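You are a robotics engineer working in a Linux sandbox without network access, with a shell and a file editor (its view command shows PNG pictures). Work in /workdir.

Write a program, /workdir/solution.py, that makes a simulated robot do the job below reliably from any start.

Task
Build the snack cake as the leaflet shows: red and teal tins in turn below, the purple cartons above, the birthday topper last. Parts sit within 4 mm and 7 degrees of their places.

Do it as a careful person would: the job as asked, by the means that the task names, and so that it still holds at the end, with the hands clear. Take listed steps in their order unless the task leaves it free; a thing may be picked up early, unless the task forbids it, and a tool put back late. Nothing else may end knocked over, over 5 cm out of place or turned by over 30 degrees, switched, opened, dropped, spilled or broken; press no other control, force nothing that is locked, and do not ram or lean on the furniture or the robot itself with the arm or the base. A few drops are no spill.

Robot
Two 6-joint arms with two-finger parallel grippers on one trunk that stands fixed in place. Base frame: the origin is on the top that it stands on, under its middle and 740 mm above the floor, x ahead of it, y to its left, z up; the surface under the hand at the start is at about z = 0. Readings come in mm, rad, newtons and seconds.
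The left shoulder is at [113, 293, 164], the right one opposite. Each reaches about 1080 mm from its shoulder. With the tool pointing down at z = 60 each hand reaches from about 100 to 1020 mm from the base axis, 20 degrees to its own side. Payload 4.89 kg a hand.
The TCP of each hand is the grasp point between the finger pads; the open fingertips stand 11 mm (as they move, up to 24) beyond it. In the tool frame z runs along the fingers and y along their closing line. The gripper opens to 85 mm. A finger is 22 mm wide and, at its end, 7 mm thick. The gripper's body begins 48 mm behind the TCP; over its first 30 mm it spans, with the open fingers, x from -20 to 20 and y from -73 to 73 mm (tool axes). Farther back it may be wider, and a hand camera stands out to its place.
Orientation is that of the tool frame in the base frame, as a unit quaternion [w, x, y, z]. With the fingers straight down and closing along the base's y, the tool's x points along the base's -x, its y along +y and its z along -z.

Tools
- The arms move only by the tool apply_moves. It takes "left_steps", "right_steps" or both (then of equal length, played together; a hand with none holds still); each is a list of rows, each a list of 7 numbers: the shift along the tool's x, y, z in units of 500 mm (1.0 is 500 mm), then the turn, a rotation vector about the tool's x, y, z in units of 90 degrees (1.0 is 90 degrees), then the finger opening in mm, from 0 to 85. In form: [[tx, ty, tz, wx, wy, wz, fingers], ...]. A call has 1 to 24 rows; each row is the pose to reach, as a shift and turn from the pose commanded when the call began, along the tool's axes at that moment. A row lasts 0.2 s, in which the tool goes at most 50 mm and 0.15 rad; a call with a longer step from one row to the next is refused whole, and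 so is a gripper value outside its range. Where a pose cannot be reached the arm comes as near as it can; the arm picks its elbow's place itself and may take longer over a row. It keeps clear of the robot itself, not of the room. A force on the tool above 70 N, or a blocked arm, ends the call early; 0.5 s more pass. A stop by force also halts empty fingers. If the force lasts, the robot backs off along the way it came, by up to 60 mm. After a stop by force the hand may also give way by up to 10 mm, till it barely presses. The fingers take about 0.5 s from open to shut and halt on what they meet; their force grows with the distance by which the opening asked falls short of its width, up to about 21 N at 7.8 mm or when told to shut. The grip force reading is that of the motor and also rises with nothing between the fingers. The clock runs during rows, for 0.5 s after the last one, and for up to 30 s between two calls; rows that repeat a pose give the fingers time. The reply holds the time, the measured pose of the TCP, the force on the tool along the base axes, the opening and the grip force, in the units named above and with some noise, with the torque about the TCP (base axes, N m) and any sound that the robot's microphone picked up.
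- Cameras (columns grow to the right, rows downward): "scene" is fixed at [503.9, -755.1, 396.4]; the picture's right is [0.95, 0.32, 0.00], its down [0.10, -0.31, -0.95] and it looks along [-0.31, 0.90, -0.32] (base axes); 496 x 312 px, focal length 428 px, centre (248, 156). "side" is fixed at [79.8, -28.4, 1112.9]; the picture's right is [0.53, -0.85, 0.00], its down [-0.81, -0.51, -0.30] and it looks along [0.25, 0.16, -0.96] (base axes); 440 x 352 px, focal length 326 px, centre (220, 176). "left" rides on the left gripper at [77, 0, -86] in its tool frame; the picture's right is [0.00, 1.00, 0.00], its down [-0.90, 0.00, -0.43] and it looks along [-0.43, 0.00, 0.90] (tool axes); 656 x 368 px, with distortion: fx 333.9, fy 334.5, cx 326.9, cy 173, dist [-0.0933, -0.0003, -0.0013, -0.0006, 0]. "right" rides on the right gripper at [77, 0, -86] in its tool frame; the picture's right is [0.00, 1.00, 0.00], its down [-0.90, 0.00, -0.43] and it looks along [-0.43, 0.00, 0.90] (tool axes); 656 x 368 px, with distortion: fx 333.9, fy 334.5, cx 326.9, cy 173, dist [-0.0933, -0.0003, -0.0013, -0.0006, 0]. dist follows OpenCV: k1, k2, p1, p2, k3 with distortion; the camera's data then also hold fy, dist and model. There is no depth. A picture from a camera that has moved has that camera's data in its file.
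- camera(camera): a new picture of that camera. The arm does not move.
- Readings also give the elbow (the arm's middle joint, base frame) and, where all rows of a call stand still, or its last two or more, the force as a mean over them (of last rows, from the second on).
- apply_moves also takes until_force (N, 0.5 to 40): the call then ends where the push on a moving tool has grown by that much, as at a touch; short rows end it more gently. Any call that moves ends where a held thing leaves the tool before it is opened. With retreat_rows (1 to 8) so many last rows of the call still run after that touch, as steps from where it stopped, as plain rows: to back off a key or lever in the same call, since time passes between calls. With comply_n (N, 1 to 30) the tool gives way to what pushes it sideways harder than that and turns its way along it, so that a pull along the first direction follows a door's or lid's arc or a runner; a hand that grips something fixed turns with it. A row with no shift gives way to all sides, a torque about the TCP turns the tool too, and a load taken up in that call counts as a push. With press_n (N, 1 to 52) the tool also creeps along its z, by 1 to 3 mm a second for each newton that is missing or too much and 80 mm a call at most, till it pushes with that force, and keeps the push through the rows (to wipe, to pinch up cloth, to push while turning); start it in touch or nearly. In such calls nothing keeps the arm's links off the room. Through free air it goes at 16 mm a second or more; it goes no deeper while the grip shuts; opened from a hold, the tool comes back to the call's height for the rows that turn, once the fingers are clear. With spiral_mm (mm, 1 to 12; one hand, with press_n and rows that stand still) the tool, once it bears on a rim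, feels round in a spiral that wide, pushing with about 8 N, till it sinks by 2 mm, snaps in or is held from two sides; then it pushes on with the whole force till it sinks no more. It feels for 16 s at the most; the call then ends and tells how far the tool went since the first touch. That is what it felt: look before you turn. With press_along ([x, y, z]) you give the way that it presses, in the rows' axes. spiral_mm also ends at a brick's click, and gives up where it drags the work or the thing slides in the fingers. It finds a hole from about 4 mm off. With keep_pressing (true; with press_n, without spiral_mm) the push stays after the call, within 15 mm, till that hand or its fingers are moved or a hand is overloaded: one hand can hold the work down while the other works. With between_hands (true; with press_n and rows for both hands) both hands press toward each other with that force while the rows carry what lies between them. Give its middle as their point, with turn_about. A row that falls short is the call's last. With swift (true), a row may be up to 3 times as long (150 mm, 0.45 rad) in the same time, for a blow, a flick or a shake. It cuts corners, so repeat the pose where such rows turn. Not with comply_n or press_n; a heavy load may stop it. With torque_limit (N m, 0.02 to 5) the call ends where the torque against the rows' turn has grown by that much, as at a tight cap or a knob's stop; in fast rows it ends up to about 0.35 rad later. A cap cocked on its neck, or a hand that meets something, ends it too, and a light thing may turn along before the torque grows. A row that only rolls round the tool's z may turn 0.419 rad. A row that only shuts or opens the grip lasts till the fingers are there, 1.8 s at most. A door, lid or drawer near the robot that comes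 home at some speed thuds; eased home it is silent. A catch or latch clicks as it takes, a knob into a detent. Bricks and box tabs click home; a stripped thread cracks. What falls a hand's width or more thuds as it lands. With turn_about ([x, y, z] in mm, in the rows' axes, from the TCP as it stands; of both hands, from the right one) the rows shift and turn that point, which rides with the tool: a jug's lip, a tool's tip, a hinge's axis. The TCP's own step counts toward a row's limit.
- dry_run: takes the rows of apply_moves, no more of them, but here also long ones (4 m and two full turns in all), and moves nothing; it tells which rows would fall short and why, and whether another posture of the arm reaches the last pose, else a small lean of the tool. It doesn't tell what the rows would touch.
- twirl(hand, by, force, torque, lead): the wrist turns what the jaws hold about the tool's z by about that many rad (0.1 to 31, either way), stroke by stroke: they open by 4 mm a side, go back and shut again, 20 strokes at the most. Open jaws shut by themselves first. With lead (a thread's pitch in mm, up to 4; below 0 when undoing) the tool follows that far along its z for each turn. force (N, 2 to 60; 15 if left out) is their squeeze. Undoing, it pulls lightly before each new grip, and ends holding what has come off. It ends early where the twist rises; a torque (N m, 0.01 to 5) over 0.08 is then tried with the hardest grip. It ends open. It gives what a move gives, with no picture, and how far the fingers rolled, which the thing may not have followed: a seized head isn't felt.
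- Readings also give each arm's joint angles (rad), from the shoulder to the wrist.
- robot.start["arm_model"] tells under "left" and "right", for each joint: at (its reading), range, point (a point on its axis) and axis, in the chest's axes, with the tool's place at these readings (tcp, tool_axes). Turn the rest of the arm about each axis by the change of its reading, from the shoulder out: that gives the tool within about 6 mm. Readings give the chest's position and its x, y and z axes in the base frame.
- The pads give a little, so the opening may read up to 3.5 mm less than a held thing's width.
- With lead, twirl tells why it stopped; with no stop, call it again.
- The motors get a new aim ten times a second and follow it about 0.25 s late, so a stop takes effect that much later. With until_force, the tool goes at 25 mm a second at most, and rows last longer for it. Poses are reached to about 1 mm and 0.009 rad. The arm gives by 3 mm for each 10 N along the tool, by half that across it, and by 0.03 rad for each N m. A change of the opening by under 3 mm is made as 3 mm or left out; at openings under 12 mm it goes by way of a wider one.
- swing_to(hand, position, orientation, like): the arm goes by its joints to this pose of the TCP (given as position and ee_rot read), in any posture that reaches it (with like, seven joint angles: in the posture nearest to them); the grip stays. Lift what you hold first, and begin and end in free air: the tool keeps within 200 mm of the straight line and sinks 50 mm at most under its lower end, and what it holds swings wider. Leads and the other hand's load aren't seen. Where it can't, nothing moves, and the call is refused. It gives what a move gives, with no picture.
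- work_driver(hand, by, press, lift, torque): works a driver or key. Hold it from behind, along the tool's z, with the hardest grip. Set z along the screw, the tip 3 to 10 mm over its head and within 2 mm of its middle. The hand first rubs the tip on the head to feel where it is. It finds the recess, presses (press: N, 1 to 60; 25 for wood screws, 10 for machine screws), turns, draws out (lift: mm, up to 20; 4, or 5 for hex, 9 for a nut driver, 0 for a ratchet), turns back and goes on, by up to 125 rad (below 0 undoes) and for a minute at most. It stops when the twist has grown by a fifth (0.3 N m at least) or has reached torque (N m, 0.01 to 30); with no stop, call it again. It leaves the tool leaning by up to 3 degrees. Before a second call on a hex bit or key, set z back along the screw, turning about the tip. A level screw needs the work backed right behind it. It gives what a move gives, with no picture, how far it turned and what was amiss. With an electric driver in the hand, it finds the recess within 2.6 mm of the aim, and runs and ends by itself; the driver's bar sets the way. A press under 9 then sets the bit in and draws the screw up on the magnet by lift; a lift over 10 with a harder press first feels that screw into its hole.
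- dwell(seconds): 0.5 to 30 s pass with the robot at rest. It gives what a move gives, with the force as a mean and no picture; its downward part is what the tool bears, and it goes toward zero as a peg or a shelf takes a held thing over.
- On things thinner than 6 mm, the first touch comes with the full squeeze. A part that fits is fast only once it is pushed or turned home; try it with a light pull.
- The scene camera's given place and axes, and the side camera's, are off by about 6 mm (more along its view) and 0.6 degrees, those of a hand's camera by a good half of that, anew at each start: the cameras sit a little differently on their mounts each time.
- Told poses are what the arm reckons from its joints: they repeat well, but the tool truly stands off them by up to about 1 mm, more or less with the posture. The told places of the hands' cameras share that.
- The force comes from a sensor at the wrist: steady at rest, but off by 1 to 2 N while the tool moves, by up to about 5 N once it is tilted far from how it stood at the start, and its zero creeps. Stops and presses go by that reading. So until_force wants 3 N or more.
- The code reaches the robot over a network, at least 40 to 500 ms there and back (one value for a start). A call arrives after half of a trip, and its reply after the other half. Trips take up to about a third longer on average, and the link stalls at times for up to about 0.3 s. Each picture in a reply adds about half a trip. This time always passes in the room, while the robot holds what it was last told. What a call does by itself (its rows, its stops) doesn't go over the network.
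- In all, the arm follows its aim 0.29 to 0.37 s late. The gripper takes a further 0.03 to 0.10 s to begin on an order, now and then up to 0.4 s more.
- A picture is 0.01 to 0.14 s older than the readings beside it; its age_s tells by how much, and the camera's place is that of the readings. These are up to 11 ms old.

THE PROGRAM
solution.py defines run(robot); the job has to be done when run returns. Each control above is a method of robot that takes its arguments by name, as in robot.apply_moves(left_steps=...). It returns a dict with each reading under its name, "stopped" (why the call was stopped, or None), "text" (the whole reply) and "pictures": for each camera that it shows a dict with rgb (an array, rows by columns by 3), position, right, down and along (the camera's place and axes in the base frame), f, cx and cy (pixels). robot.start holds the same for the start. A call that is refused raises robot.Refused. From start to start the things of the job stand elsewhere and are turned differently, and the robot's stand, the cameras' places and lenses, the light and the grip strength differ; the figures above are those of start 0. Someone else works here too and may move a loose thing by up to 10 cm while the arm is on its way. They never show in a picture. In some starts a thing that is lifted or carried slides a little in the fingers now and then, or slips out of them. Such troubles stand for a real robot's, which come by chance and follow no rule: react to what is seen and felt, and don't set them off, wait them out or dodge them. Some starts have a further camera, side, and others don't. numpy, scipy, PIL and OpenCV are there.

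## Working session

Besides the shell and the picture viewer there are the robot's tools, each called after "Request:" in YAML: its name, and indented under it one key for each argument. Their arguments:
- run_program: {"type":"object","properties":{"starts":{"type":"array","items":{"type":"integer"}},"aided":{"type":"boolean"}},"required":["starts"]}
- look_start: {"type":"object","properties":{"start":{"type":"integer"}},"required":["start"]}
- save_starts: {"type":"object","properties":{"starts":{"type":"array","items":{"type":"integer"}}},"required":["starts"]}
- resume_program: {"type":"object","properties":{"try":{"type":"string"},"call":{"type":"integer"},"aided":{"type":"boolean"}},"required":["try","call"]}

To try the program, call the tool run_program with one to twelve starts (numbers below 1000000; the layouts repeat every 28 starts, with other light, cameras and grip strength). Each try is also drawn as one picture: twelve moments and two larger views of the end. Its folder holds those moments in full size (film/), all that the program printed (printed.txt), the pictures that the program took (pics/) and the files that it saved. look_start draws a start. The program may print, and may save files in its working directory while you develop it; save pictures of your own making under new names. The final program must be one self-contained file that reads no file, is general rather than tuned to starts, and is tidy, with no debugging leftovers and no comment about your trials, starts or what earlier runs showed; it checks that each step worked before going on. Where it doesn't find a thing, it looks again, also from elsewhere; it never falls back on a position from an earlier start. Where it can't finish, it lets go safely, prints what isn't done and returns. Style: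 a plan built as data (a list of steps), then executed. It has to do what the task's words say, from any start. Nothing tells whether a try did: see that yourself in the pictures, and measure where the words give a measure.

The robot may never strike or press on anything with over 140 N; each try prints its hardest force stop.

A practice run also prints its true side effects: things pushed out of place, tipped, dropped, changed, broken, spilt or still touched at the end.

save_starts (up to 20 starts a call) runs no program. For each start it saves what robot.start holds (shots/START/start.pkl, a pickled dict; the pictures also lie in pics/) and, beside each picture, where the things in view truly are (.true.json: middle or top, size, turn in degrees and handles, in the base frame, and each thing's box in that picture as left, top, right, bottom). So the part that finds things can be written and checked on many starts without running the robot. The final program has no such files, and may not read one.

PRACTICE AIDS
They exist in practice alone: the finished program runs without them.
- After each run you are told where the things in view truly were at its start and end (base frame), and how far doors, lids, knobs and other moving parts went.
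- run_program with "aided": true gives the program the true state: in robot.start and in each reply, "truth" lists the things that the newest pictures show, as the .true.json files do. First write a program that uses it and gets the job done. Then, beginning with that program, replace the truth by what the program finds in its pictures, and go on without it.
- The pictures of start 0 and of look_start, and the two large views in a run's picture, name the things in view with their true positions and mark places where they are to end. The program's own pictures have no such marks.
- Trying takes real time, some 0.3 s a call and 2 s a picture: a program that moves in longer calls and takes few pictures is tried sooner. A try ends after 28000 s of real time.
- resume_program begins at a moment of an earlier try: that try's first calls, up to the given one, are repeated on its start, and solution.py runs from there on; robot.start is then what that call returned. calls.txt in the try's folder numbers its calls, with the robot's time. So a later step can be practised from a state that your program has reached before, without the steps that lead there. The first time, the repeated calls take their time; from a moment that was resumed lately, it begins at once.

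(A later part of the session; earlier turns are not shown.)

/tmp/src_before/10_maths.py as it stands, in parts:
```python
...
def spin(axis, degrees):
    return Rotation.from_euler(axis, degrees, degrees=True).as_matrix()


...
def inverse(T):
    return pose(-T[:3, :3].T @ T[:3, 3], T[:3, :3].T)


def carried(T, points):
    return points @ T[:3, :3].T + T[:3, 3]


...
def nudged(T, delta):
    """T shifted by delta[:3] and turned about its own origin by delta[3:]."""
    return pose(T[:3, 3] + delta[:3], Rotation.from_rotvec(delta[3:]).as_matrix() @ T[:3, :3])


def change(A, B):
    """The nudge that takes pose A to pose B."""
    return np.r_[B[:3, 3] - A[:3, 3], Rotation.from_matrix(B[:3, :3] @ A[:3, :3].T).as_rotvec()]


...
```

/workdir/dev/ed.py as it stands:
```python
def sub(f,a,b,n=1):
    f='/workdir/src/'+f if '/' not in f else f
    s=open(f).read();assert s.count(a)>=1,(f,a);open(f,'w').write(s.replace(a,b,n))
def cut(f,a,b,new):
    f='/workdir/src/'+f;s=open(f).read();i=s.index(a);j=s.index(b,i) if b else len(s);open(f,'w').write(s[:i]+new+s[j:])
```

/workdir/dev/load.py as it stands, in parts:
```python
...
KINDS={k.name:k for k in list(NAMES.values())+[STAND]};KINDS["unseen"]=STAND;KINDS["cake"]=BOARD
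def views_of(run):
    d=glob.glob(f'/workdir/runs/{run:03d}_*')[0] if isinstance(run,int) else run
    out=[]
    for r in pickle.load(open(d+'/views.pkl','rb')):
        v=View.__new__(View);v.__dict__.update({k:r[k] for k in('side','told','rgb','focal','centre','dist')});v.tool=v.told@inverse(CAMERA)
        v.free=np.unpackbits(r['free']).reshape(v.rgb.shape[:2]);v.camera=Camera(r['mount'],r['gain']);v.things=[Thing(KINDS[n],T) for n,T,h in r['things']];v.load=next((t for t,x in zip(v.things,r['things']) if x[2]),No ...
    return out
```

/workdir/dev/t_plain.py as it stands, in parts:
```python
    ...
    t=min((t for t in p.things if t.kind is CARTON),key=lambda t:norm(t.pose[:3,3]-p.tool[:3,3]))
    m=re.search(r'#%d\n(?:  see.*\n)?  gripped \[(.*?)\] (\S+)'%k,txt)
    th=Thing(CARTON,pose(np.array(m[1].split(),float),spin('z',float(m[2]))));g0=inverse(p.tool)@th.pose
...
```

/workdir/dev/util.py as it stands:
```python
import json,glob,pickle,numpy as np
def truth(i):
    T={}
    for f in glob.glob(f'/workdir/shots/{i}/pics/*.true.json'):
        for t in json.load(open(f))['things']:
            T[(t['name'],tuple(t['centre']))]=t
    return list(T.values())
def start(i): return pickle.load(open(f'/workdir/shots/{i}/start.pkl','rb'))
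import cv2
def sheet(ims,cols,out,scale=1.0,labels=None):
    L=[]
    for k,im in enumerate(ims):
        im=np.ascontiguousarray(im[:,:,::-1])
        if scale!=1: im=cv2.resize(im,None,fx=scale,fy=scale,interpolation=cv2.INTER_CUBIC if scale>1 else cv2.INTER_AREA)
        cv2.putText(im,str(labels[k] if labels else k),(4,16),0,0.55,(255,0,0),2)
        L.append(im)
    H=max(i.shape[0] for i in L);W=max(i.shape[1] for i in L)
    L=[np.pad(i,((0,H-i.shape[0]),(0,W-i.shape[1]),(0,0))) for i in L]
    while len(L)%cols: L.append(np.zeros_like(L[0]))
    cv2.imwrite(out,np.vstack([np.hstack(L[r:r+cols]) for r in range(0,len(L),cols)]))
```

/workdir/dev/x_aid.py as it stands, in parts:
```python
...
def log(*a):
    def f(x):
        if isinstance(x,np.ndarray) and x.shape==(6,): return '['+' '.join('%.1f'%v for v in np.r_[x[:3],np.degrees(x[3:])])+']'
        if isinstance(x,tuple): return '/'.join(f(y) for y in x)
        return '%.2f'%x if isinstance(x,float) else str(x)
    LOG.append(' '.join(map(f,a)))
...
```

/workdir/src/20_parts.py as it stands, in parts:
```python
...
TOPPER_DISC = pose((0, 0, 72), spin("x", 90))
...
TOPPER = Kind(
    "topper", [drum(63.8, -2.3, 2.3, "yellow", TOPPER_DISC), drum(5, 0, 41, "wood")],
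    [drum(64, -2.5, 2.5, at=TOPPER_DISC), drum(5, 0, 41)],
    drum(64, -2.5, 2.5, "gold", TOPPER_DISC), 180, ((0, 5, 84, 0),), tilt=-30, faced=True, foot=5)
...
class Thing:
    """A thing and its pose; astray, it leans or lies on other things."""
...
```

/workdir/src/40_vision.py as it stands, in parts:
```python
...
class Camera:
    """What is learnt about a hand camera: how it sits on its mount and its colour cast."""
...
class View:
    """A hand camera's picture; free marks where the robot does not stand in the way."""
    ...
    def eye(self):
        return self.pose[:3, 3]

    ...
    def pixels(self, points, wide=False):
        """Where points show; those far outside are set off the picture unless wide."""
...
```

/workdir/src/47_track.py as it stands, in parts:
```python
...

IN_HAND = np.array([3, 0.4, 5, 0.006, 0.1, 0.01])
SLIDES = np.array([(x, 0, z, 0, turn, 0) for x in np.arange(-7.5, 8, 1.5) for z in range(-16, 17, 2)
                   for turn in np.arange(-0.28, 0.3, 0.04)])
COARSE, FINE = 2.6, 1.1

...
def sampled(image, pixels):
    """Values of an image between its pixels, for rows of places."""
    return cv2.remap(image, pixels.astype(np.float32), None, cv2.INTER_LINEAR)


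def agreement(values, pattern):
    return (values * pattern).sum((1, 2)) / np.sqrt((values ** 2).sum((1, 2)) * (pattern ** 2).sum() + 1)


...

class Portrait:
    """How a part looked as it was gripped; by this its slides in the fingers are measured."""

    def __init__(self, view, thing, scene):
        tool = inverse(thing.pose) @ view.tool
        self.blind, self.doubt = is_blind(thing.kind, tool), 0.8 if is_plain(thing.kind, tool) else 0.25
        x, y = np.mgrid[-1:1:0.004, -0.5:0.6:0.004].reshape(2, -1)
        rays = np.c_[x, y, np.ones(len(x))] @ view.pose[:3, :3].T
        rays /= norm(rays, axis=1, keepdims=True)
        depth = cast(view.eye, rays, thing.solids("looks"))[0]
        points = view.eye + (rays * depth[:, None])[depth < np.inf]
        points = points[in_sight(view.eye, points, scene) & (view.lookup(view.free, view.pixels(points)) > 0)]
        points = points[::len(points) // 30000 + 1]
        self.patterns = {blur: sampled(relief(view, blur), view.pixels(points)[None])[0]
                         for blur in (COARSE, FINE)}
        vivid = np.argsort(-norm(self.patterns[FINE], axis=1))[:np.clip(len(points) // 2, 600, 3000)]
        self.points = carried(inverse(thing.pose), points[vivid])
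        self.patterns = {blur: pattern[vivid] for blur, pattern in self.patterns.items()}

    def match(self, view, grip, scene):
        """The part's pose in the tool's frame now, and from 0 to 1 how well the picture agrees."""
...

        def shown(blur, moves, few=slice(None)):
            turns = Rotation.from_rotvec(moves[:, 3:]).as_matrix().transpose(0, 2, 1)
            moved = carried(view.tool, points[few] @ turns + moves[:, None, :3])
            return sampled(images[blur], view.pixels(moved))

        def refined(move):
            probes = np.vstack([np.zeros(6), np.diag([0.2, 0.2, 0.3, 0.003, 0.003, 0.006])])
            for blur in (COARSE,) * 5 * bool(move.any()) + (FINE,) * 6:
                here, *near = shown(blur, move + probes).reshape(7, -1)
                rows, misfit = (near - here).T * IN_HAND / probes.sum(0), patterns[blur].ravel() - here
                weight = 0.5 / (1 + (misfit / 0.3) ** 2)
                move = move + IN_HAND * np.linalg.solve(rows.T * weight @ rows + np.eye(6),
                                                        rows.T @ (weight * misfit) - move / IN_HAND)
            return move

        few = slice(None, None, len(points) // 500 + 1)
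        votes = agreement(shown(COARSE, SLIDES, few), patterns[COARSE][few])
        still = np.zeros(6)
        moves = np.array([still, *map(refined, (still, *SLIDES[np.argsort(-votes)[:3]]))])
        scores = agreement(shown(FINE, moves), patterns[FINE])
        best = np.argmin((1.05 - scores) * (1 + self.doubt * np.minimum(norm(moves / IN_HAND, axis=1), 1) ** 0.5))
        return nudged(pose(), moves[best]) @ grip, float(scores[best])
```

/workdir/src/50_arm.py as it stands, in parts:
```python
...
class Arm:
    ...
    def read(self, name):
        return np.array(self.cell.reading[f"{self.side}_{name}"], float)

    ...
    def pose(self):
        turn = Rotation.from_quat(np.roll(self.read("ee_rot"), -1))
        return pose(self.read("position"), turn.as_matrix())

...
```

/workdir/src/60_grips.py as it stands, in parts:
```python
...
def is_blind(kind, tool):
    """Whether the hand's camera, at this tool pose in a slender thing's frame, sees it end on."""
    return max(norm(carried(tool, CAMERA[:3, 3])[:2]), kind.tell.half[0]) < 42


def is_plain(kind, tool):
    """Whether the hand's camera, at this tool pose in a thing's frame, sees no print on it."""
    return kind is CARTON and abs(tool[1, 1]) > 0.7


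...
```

View /tmp/a.png

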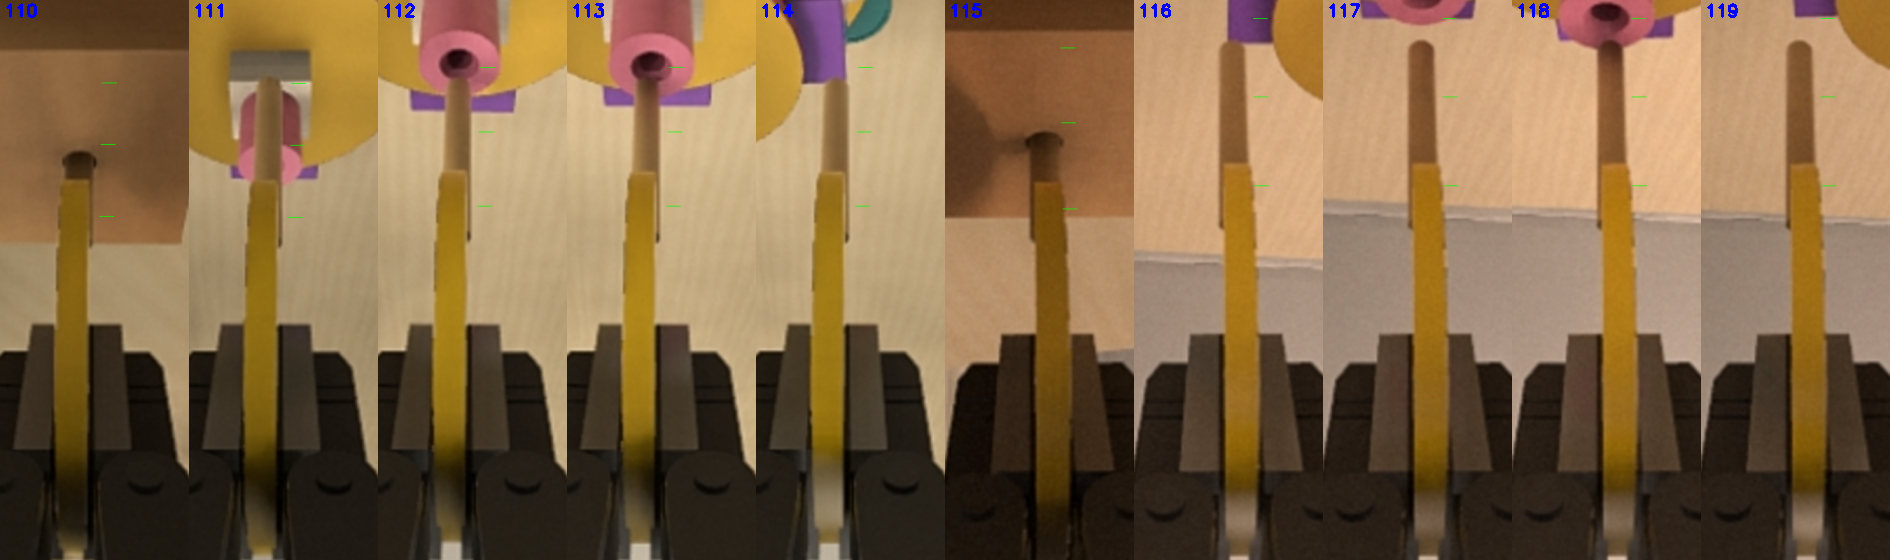

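```bash
cd /workdir/dev && cat > r.py <<'E'
from load import *
import re
def stick_end(view,at):
    z=np.arange(16,-16,-0.2)
    px=view.pixels(carried(at,np.array([[(0,y,h) for h in z] for y in (-1,0,1)])))
    return z,sampled(np.log(view.rgb+np.float32(12)),px)
rows=[];names=[]
for d in sorted(glob.glob('/workdir/runs/05[01]_*'))+sorted(glob.glob('/workdir/runs/046_*')):
    V=views_of(d);K=[k for k,v in enumerate(V) if v.load and v.load.kind is TOPPER]
    keep=[]
    for k in [K[0]-1]+K if K else []: keep.append((k,V[k]))
    if keep: rows.append((d.split('/')[-1],keep))
pickle.dump([(n,[(k,{**{a:b for a,b in v.__dict__.items() if a not in('things','load','camera')},'mount':v.camera.mount,'gain':v.camera.gain,'things':[(t.kind.name,t.pose) for t in v.things]}) for k,v in keep]) for n,keep in rows],open('/tmp/topper.pkl','wb'))
I=[];N=[]
for n,keep in rows:
    for k,v in keep[1:3]:
        t=v.load;z=np.arange(24,-16,-0.25);y=np.arange(-7,7.1,0.25)
        px=v.pixels(carried(t.pose,np.array([[(0,b,h) for b in y] for h in z])));im=sampled(v.rgb,px).copy();im[96,:8]=(0,255,0);I.append(im);N.append('')
sheet(I,24,'/tmp/a.png',1,N);print([n for n,_ in rows])
E
python r.py
```

```text
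['050_start112', '050_start113', '050_start115', '050_start122', '050_start132', '050_start133', '050_start135', '050_start137', '050_start16', '050_start27', '050_start9', '051_start116', '051_start117', '051_start118', '051_start119', '051_start120', '051_start123', '051_start125', '051_start126', '051_start129', '051_start130', '051_start131', '051_start150', '046_start11', '046_start12', '046_start13', '046_start15', '046_start16', '046_start18', '046_start2', '046_start22', '046_start24', '046_start26']
```

View /tmp/a.png

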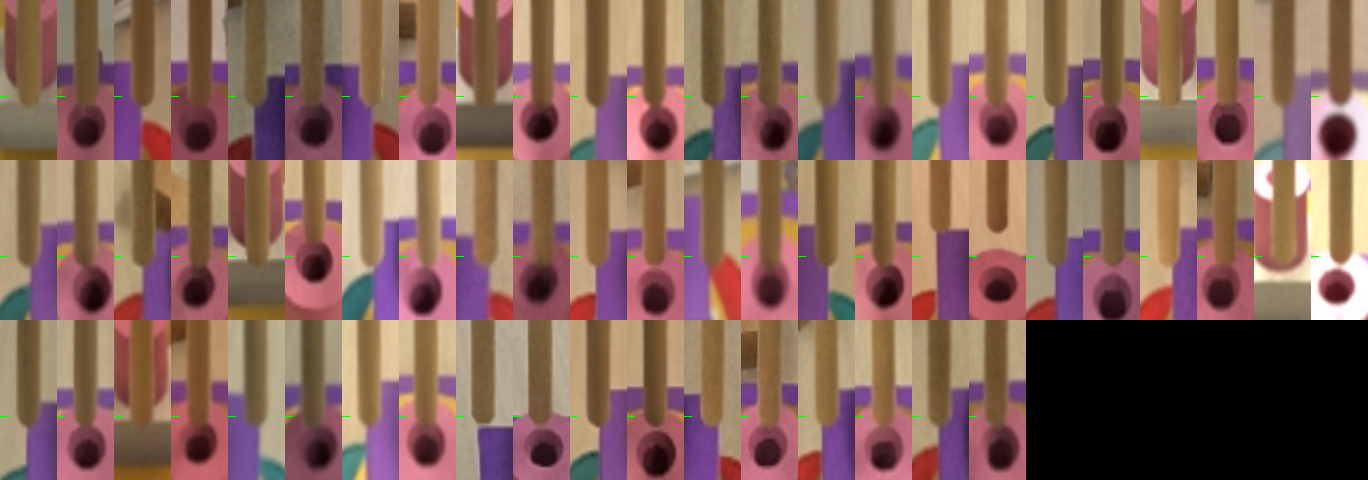

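```bash
cd /workdir/dev && cat > r.py <<'E'
from ed import sub,cut
cut('47_track.py','IN_HAND =','COARSE, FINE','''IN_HAND, ALONG_STICK = np.array([3, 0.4, 5, 0.006, 0.1, 0.01]), np.array([0.005, 0.4, 5, 0.006, 1e-4, 0.01])
SLIDES = np.array([(x, 0, z, 0, turn, 0) for x in np.arange(-7.5, 8, 1.5) for z in range(-16, 17, 2)
                   for turn in np.arange(-0.28, 0.3, 0.04)]) / IN_HAND
''')
cut('47_track.py','class Portrait:','        x, y = np.mgrid','''def by_its_tip(view, topper):
    """A held topper's pose, turned about its disc so that its stick ends where the view shows it."""
    heights, across = np.arange(14, -18, -0.25), np.arange(-1.5, 1.6, 0.5)
    strip = view.pixels(carried(topper, np.array([[(0, y, z) for y in across] for z in heights])))
    colours = sampled(np.log(view.rgb + np.float32(12)), strip)
    steps = norm(ndimage.gaussian_filter1d(colours, 3, axis=0, order=1).reshape(len(heights), -1), axis=1)
    ends = np.flatnonzero((steps[1:-1] > np.maximum(steps[:-2], steps[2:]))
                          & (steps[1:-1] > max(0.045, 3 * np.median(steps[:24]))))
    if not len(ends):
        return topper
    x, _, z = carried(inverse(topper), view.eye)
    aside = (heights[ends[0] + 1] + 2.2) * x / (z - heights[ends[0] + 1])
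    log("  tip", heights[ends[0] + 1], steps[ends[0] + 1], np.median(steps[:24]), aside)
    hub = pose(TOPPER_DISC[:3, 3])
    return topper @ hub @ pose(turn=spin("y", math.degrees(aside / hub[2, 3]))) @ inverse(hub)


class Portrait:
    """How a part looked as it was gripped; by this its slides in the fingers are measured.

    The columns of slack are the ways in which it may slide. The topper shows only its rim,
    which tells no more than how far it has slid along its stick.
    """

    def __init__(self, view, thing, scene):
        tool = inverse(thing.pose) @ view.tool
        self.blind, self.doubt = is_blind(thing.kind, tool), 0.8 if is_plain(thing.kind, tool) else 0.25
        self.slack = np.kron(np.eye(2), tool[:3, :3].T) * ALONG_STICK if thing.kind is TOPPER else np.diag(IN_HAND)
''')
cut('47_track.py','        def shown(blur',None,'''        def shown(blur, moves, few=slice(None)):
            moves = moves @ self.slack.T
            turns = Rotation.from_rotvec(moves[:, 3:]).as_matrix().transpose(0, 2, 1)
            moved = carried(view.tool, points[few] @ turns + moves[:, None, :3])
            return sampled(images[blur], view.pixels(moved))

        def refined(move):
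            probes = np.vstack([np.zeros(6), np.diag([0.07, 0.5, 0.06, 0.5, 0.03, 0.6])])
            for blur in (COARSE,) * 5 * bool(move.any()) + (FINE,) * 6:
                here, *near = shown(blur, move + probes).reshape(7, -1)
                rows, misfit = (near - here).T / probes.sum(0), patterns[blur].ravel() - here
                weight = 0.5 / (1 + (misfit / 0.3) ** 2)
                move = move + np.linalg.solve(rows.T * weight @ rows + np.eye(6),
                                              rows.T @ (weight * misfit) - move)
            return move

        few = slice(None, None, len(points) // 500 + 1)
        votes = agreement(shown(COARSE, SLIDES, few), patterns[COARSE][few])
        still = np.zeros(6)
        moves = np.array([still, *map(refined, (still, *SLIDES[np.argsort(-votes)[:3]]))])
        scores = agreement(shown(FINE, moves), patterns[FINE])
        best = np.argmin((1.05 - scores) * (1 + self.doubt * np.minimum(norm(moves, axis=1), 1) ** 0.5))
        return nudged(pose(), self.slack @ moves[best]) @ grip, float(scores[best])
''')
E
python r.py; cat > t_top.py <<'E'
from load import *
import load
O=[]
load.log=lambda *a:O.append('tip %.1f(%.2f/%.3f)>%.1f'%a[1:])
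for n,keep in pickle.load(open('/tmp/topper.pkl','rb')):
    V=[]
    for k,d in keep:
        v=View.__new__(View);v.__dict__.update(d);v.camera=Camera(d['mount'],d['gain']);v.things=[Thing(KINDS[a],T) for a,T in d['things']];V.append(v)
    L=open(f'/workdir/runs/{n}/log.txt').read()
    import re
    g=re.findall(r'gripped \[(.*?)\] (\S+)',L)[-1];t=Thing(TOPPER,pose([float(x) for x in g[0].split()],spin('z',float(g[1]))))
    sc=[x for x in V[0].things if x.kind is not TOPPER];P=Portrait(V[0],t,sc);grip=inverse(V[0].tool)@t.pose;O.clear()
    for v in V[1:3]:
        g2,s=P.match(v,grip,sc);O.append('| %.2f %s'%(s,np.round(change(pose(),inverse(grip)@g2)*(1,1,1,57,57,57),1)[[0,2,4]]));grip=g2
        by_its_tip(v,v.tool@grip)
    print(n,*O)
E
python t_top.py
```

```text
050_start112 | 0.81 [0. 0. 0.] tip -2.2(0.13/0.008)>0.0 | 0.84 [0. 0. 0.] tip -2.5(0.11/0.010)>0.3
050_start113 | 0.72 [0. 0. 0.] tip -2.2(0.24/0.006)>0.0 | 0.71 [0. 0. 0.] tip -2.5(0.08/0.007)>0.3
050_start115 | 0.90 [0. 0. 0.] tip -2.2(0.17/0.017)>0.0 | 0.89 [0. 0. 0.] tip -2.5(0.15/0.017)>0.3
050_start122 | 0.93 [0. 0. 0.] tip -2.2(0.14/0.011)>0.0 | 0.91 [0. 0. 0.] tip -1.5(0.11/0.007)>-0.6
050_start132 | 0.95 [0. 0. 0.] tip -2.5(0.07/0.005)>-0.3 | 0.96 [0. 0. 0.] tip -4.8(0.35/0.007)>-2.3
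050_start133 | 0.95 [0. 0. 0.] tip -2.2(0.27/0.006)>-0.0 | 0.94 [0. 0. 0.] tip -1.5(0.12/0.008)>0.6
050_start135 | 0.86 [0. 0. 0.] tip -2.2(0.25/0.016)>-0.0 | 0.86 [0. 0. 0.] tip -2.0(0.10/0.014)>0.2
050_start137 | 0.91 [0. 0. 0.] tip -2.0(0.15/0.009)>0.2 | 0.90 [0. 0. 0.] tip -3.0(0.14/0.007)>-0.7
050_start16 | 0.95 [0. 0. 0.] tip -2.0(0.22/0.008)>0.2 | 0.94 [0. 0. 0.] tip -2.2(0.08/0.008)>-0.0
050_start27 | 0.95 [0. 0. 0.] tip -2.2(0.23/0.004)>-0.0 | 0.95 [0. 0. 0.] tip -1.5(0.07/0.008)>0.6
050_start9 | 0.89 [0. 0. 0.] tip -2.0(0.10/0.005)>-0.2 | 0.89 [0. 0. 0.] tip -2.2(0.16/0.005)>0.0
051_start116 | 0.77 [0. 0. 0.] tip -2.0(0.18/0.009)>0.2 | 0.80 [0. 0. 0.] tip -1.8(0.37/0.011)>0.4
051_start117 | 0.90 [0. 0. 0.] tip -2.2(0.24/0.009)>-0.0 | 0.90 [0. 0. 0.] tip -2.0(0.13/0.009)>0.2
051_start118 | 0.95 [0. 0. 0.] tip -2.2(0.25/0.015)>0.0 | 0.95 [0. 0. 0.] tip -2.8(0.16/0.016)>0.5
051_start119 | 0.92 [0. 0. 0.] tip -2.2(0.11/0.005)>-0.0 | 0.90 [-0.  -1.2  0. ] tip -1.0(0.11/0.008)>1.0
051_start120 | 0.88 [0. 0. 0.] tip -2.0(0.17/0.007)>0.2 | 0.88 [0. 0. 0.] tip -1.5(0.07/0.008)>0.6
051_start123 | 0.90 [0. 0. 0.] tip -1.8(0.15/0.014)>-0.4 | 0.92 [0. 0. 0.] tip -2.8(0.22/0.015)>0.5
051_start125 | 0.94 [0. 0. 0.] tip -2.0(0.20/0.006)>-0.2 | 0.92 [0. 0. 0.] tip -1.8(0.17/0.006)>-0.4
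051_start126 | 0.76 [0. 0. 0.] tip -2.2(0.11/0.004)>0.0 | 0.72 [0. 0. 0.] tip -4.8(0.23/0.005)>1.9
051_start129 | 0.92 [0. 0. 0.] tip -2.0(0.22/0.008)>0.2 | 0.92 [0. 0. 0.] tip -2.2(0.14/0.010)>-0.0
051_start130 | 0.90 [-0.  -1.6  0. ] tip 0.2(0.19/0.008)>-2.6 | 0.89 [0. 0. 0.] tip 0.0(0.37/0.009)>-2.3
051_start131 | 0.81 [0. 0. 0.] tip -2.0(0.20/0.009)>-0.2 | 0.86 [0. 0. 0.] tip -2.0(0.17/0.007)>-0.2
051_start150 | 0.86 [0. 0. 0.] tip -2.2(0.14/0.010)>0.0 | 0.86 [0. 0. 0.] tip -2.8(0.11/0.010)>0.5
046_start11 | 0.87 [0. 0. 0.] tip -3.8(0.32/0.006)>-1.6 | 0.87 [0. 0. 0.] tip -1.2(0.38/0.007)>1.0
046_start12 | 0.94 [0. 0. 0.] tip -2.2(0.25/0.008)>-0.0 | 0.93 [0. 0. 0.] tip -2.0(0.08/0.007)>0.2
046_start13 | 0.90 [0. 0. 0.] tip -2.0(0.07/0.008)>-0.2 | 0.89 [0. 0. 0.] tip -2.5(0.12/0.008)>0.3
046_start15 | 0.96 [0. 0. 0.] tip -2.0(0.18/0.004)>0.2 | 0.96 [0. 0. 0.] tip -2.5(0.09/0.006)>-0.3
046_start16 | 0.96 [0. 0. 0.] tip -2.0(0.20/0.006)>0.2 | 0.95 [0. 0. 0.] tip -2.5(0.09/0.009)>-0.3
046_start18 | 0.97 [0. 0. 0.] tip -1.5(0.24/0.012)>-0.8 | 0.97 [0. 0. 0.] tip -1.5(0.16/0.012)>-0.8
046_start2 | 0.94 [0. 0. 0.] tip -2.2(0.31/0.007)>-0.0 | 0.94 [0. 0. 0.] tip -2.0(0.22/0.007)>0.2
046_start22 | 0.93 [0. 0. 0.] tip -2.2(0.19/0.013)>0.0 | 0.92 [0. 0. 0.] tip -2.8(0.11/0.014)>0.5
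046_start24 | 0.91 [0. 0. 0.] tip -2.0(0.18/0.008)>-0.2 | 0.89 [0. 0. 0.] tip -2.8(0.09/0.011)>0.5
046_start26 | 0.90 [0. 0. 0.] tip -2.0(0.21/0.018)>-0.2 | 0.87 [0. 0. 0.] tip -2.8(0.13/0.016)>0.5
```

```bash
cd /workdir/dev && cat > r.py <<'E'
from load import *
for n,keep in pickle.load(open('/tmp/topper.pkl','rb')):
    for want,j in (('050_start132',2),('051_start126',2),('046_start11',1),('046_start11',2),('050_start27',2),('051_start116',2),('046_start18',1)):
        if n!=want: continue
        d=keep[j][1];v=View.__new__(View);v.__dict__.update(d);v.camera=Camera(d['mount'],d['gain']);T=next(T for a,T in d['things'] if a=='topper')
        heights, across = np.arange(14, -18, -0.25), np.arange(-1.5, 1.6, 0.5)
        c=sampled(np.log(v.rgb+np.float32(12)),v.pixels(carried(T,np.array([[(0,y,z) for y in across] for z in heights]))))
        s=norm(ndimage.gaussian_filter1d(c,3,axis=0,order=1).reshape(len(heights),-1),axis=1)
        dev=norm((c-c[24:40].mean(0)).reshape(len(heights),-1),axis=1)
        print(n,j,'\n',heights[44:84:2],'\n',(s[44:84:2]*100).round().astype(int),'\n',(dev[44:84:2]*10).round().astype(int))
E
python r.py
```

```text
050_start132 2 
 [ 3.   2.5  2.   1.5  1.   0.5  0.  -0.5 -1.  -1.5 -2.  -2.5 -3.  -3.5 -4.  -4.5 -5.  -5.5 -6.  -6.5] 
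 [ 1  1  1  1  1  2  3  4  7  9 12 14 17 22 29 35 34 29 22 16] 
 [ 1  1  1  2  2  2  2  2  3  5  7  9 13 16 18 27 36 43 46 49]
050_start27 2 
 [ 3.   2.5  2.   1.5  1.   0.5  0.  -0.5 -1.  -1.5 -2.  -2.5 -3.  -3.5 -4.  -4.5 -5.  -5.5 -6.  -6.5] 
 [ 1  1  1  1  1  1  2  4  6  7  7  9 12 12 10  8 12 23 36 43] 
 [ 0  1  1  1  1  1  1  1  2  4  6  7  8 10 12 12 13 13 17 26]
051_start116 2 
 [ 3.   2.5  2.   1.5  1.   0.5  0.  -0.5 -1.  -1.5 -2.  -2.5 -3.  -3.5 -4.  -4.5 -5.  -5.5 -6.  -6.5] 
 [ 1  1  1  2  4  7 13 22 32 37 35 24  7 16 37 54 60 54 40 27] 
 [ 1  1  1  1  1  2  2  5 10 18 28 35 40 39 33 24 13 14 23 26]
051_start126 2 
 [ 3.   2.5  2.   1.5  1.   0.5  0.  -0.5 -1.  -1.5 -2.  -2.5 -3.  -3.5 -4.  -4.5 -5.  -5.5 -6.  -6.5] 
 [ 1  1  1  1  1  2  3  4  5  6  6  7  8 12 17 22 23 20 14  8] 
 [ 1  1  1  1  1  1  2  2  3  4  5  6  8  9 11 14 19 24 27 29]
046_start11 1 
 [ 3.   2.5  2.   1.5  1.   0.5  0.  -0.5 -1.  -1.5 -2.  -2.5 -3.  -3.5 -4.  -4.5 -5.  -5.5 -6.  -6.5] 
 [ 1  1  1  1  1  2  3  4  5  6  6 13 24 31 30 20  6 11 21 24] 
 [ 1  1  1  1  1  1  1  2  2  3  4  6  7 13 21 27 30 29 25 17]
046_start11 2 
 [ 3.   2.5  2.   1.5  1.   0.5  0.  -0.5 -1.  -1.5 -2.  -2.5 -3.  -3.5 -4.  -4.5 -5.  -5.5 -6.  -6.5] 
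 [ 1  1  1  2  3  8 15 26 36 37 25 13 30 42 40 30 21 19 23 28] 
 [ 1  1  1  1  2  2  3  6 12 23 33 37 33 22 13 11 11 11 14 19]
046_start18 1 
 [ 3.   2.5  2.   1.5  1.   0.5  0.  -0.5 -1.  -1.5 -2.  -2.5 -3.  -3.5 -4.  -4.5 -5.  -5.5 -6.  -6.5] 
 [ 1  1  1  2  2  2  4 11 19 24 20 21 24 18  9  4  2  3  4  5] 
 [ 1  1  1  1  1  1  1  2  3  7 21 19 17 19 21 21 21 21 21 20]
```

```bash
cd /workdir && wc -l src/*.py && cat src/47_track.py
```

```text
    12 src/00_head.py
    57 src/10_maths.py
   153 src/20_parts.py
   120 src/30_body.py
   264 src/40_vision.py
   212 src/45_find.py
   106 src/47_track.py
   383 src/50_arm.py
    83 src/60_grips.py
   254 src/70_cell.py
    32 src/80_plan.py
   434 src/90_build.py
  2110 total
# ---------------------------------------------------------------- following a part in the fingers

IN_HAND, ALONG_STICK = np.array([3, 0.4, 5, 0.006, 0.1, 0.01]), np.array([0.005, 0.4, 5, 0.006, 1e-4, 0.01])
SLIDES = np.array([(x, 0, z, 0, turn, 0) for x in np.arange(-7.5, 8, 1.5) for z in range(-16, 17, 2)
                   for turn in np.arange(-0.28, 0.3, 0.04)]) / IN_HAND
COARSE, FINE = 2.6, 1.1


def relief(view, blur):
    """The pattern of a picture, freed from light and shade."""
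    free = view.free.astype(np.float32)
    image = cv2.transform(np.log(view.rgb + np.float32(12)), CHANNELS) * free[..., None]
    fine, coarse = (cv2.GaussianBlur(image, (0, 0), size)
                    / (cv2.GaussianBlur(free, (0, 0), size)[..., None] + 1e-3) for size in (blur, 2.5 * blur))
    return np.tanh(12 * (fine - coarse)) * free[..., None]


def sampled(image, pixels):
    """Values of an image between its pixels, for rows of places."""
    return cv2.remap(image, pixels.astype(np.float32), None, cv2.INTER_LINEAR)


def agreement(values, pattern):
    return (values * pattern).sum((1, 2)) / np.sqrt((values ** 2).sum((1, 2)) * (pattern ** 2).sum() + 1)


def in_sight(eye, points, scene):
    """Which points have no thing of the scene before or close beside them."""
    solids = [replace(s, half=s.half + 1.5) for thing in scene for s in thing.solids("hull")]
    far = norm(points - eye, axis=1)
    return cast(eye, (points - eye) / far[:, None], solids)[0] > far


def by_its_tip(view, topper):
    """A held topper's pose, turned about its disc so that its stick ends where the view shows it."""
    heights, across = np.arange(14, -18, -0.25), np.arange(-1.5, 1.6, 0.5)
    strip = view.pixels(carried(topper, np.array([[(0, y, z) for y in across] for z in heights])))
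    colours = sampled(np.log(view.rgb + np.float32(12)), strip)
    steps = norm(ndimage.gaussian_filter1d(colours, 3, axis=0, order=1).reshape(len(heights), -1), axis=1)
    ends = np.flatnonzero((steps[1:-1] > np.maximum(steps[:-2], steps[2:]))
                          & (steps[1:-1] > max(0.045, 3 * np.median(steps[:24]))))
    if not len(ends):
        return topper
    x, _, z = carried(inverse(topper), view.eye)
    aside = (heights[ends[0] + 1] + 2.2) * x / (z - heights[ends[0] + 1])
    log("  tip", heights[ends[0] + 1], steps[ends[0] + 1], np.median(steps[:24]), aside)
    hub = pose(TOPPER_DISC[:3, 3])
    return topper @ hub @ pose(turn=spin("y", math.degrees(aside / hub[2, 3]))) @ inverse(hub)


class Portrait:
    """How a part looked as it was gripped; by this its slides in the fingers are measured.

    The columns of slack are the ways in which it may slide. The topper shows only its rim,
    which tells no more than how far it has slid along its stick.
    """

    def __init__(self, view, thing, scene):
        tool = inverse(thing.pose) @ view.tool
        self.blind, self.doubt = is_blind(thing.kind, tool), 0.8 if is_plain(thing.kind, tool) else 0.25
        self.slack = np.kron(np.eye(2), tool[:3, :3].T) * ALONG_STICK if thing.kind is TOPPER else np.diag(IN_HAND)
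        x, y = np.mgrid[-1:1:0.004, -0.5:0.6:0.004].reshape(2, -1)
        rays = np.c_[x, y, np.ones(len(x))] @ view.pose[:3, :3].T
        rays /= norm(rays, axis=1, keepdims=True)
        depth = cast(view.eye, rays, thing.solids("looks"))[0]
        points = view.eye + (rays * depth[:, None])[depth < np.inf]
        points = points[in_sight(view.eye, points, scene) & (view.lookup(view.free, view.pixels(points)) > 0)]
        points = points[::len(points) // 30000 + 1]
        self.patterns = {blur: sampled(relief(view, blur), view.pixels(points)[None])[0]
                         for blur in (COARSE, FINE)}
        vivid = np.argsort(-norm(self.patterns[FINE], axis=1))[:np.clip(len(points) // 2, 600, 3000)]
        self.points = carried(inverse(thing.pose), points[vivid])
        self.patterns = {blur: pattern[vivid] for blur, pattern in self.patterns.items()}

    def match(self, view, grip, scene):
        """The part's pose in the tool's frame now, and from 0 to 1 how well the picture agrees."""
        seen = in_sight(view.eye, carried(view.tool @ grip, self.points), scene)
        if self.blind or seen.sum() < 150:
            return grip, float(self.blind)
        points = carried(grip, self.points[seen])
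        images = {blur: relief(view, blur) for blur in self.patterns}
        patterns = {blur: pattern[seen] for blur, pattern in self.patterns.items()}

        def shown(blur, moves, few=slice(None)):
            moves = moves @ self.slack.T
            turns = Rotation.from_rotvec(moves[:, 3:]).as_matrix().transpose(0, 2, 1)
            moved = carried(view.tool, points[few] @ turns + moves[:, None, :3])
            return sampled(images[blur], view.pixels(moved))

        def refined(move):
            probes = np.vstack([np.zeros(6), np.diag([0.07, 0.5, 0.06, 0.5, 0.03, 0.6])])
            for blur in (COARSE,) * 5 * bool(move.any()) + (FINE,) * 6:
                here, *near = shown(blur, move + probes).reshape(7, -1)
                rows, misfit = (near - here).T / probes.sum(0), patterns[blur].ravel() - here
                weight = 0.5 / (1 + (misfit / 0.3) ** 2)
                move = move + np.linalg.solve(rows.T * weight @ rows + np.eye(6),
                                              rows.T @ (weight * misfit) - move)
            return move

        few = slice(None, None, len(points) // 500 + 1)
        votes = agreement(shown(COARSE, SLIDES, few), patterns[COARSE][few])
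        still = np.zeros(6)
        moves = np.array([still, *map(refined, (still, *SLIDES[np.argsort(-votes)[:3]]))])
        scores = agreement(shown(FINE, moves), patterns[FINE])
        best = np.argmin((1.05 - scores) * (1 + self.doubt * np.minimum(norm(moves, axis=1), 1) ** 0.5))
        return nudged(pose(), self.slack @ moves[best]) @ grip, float(scores[best])
```

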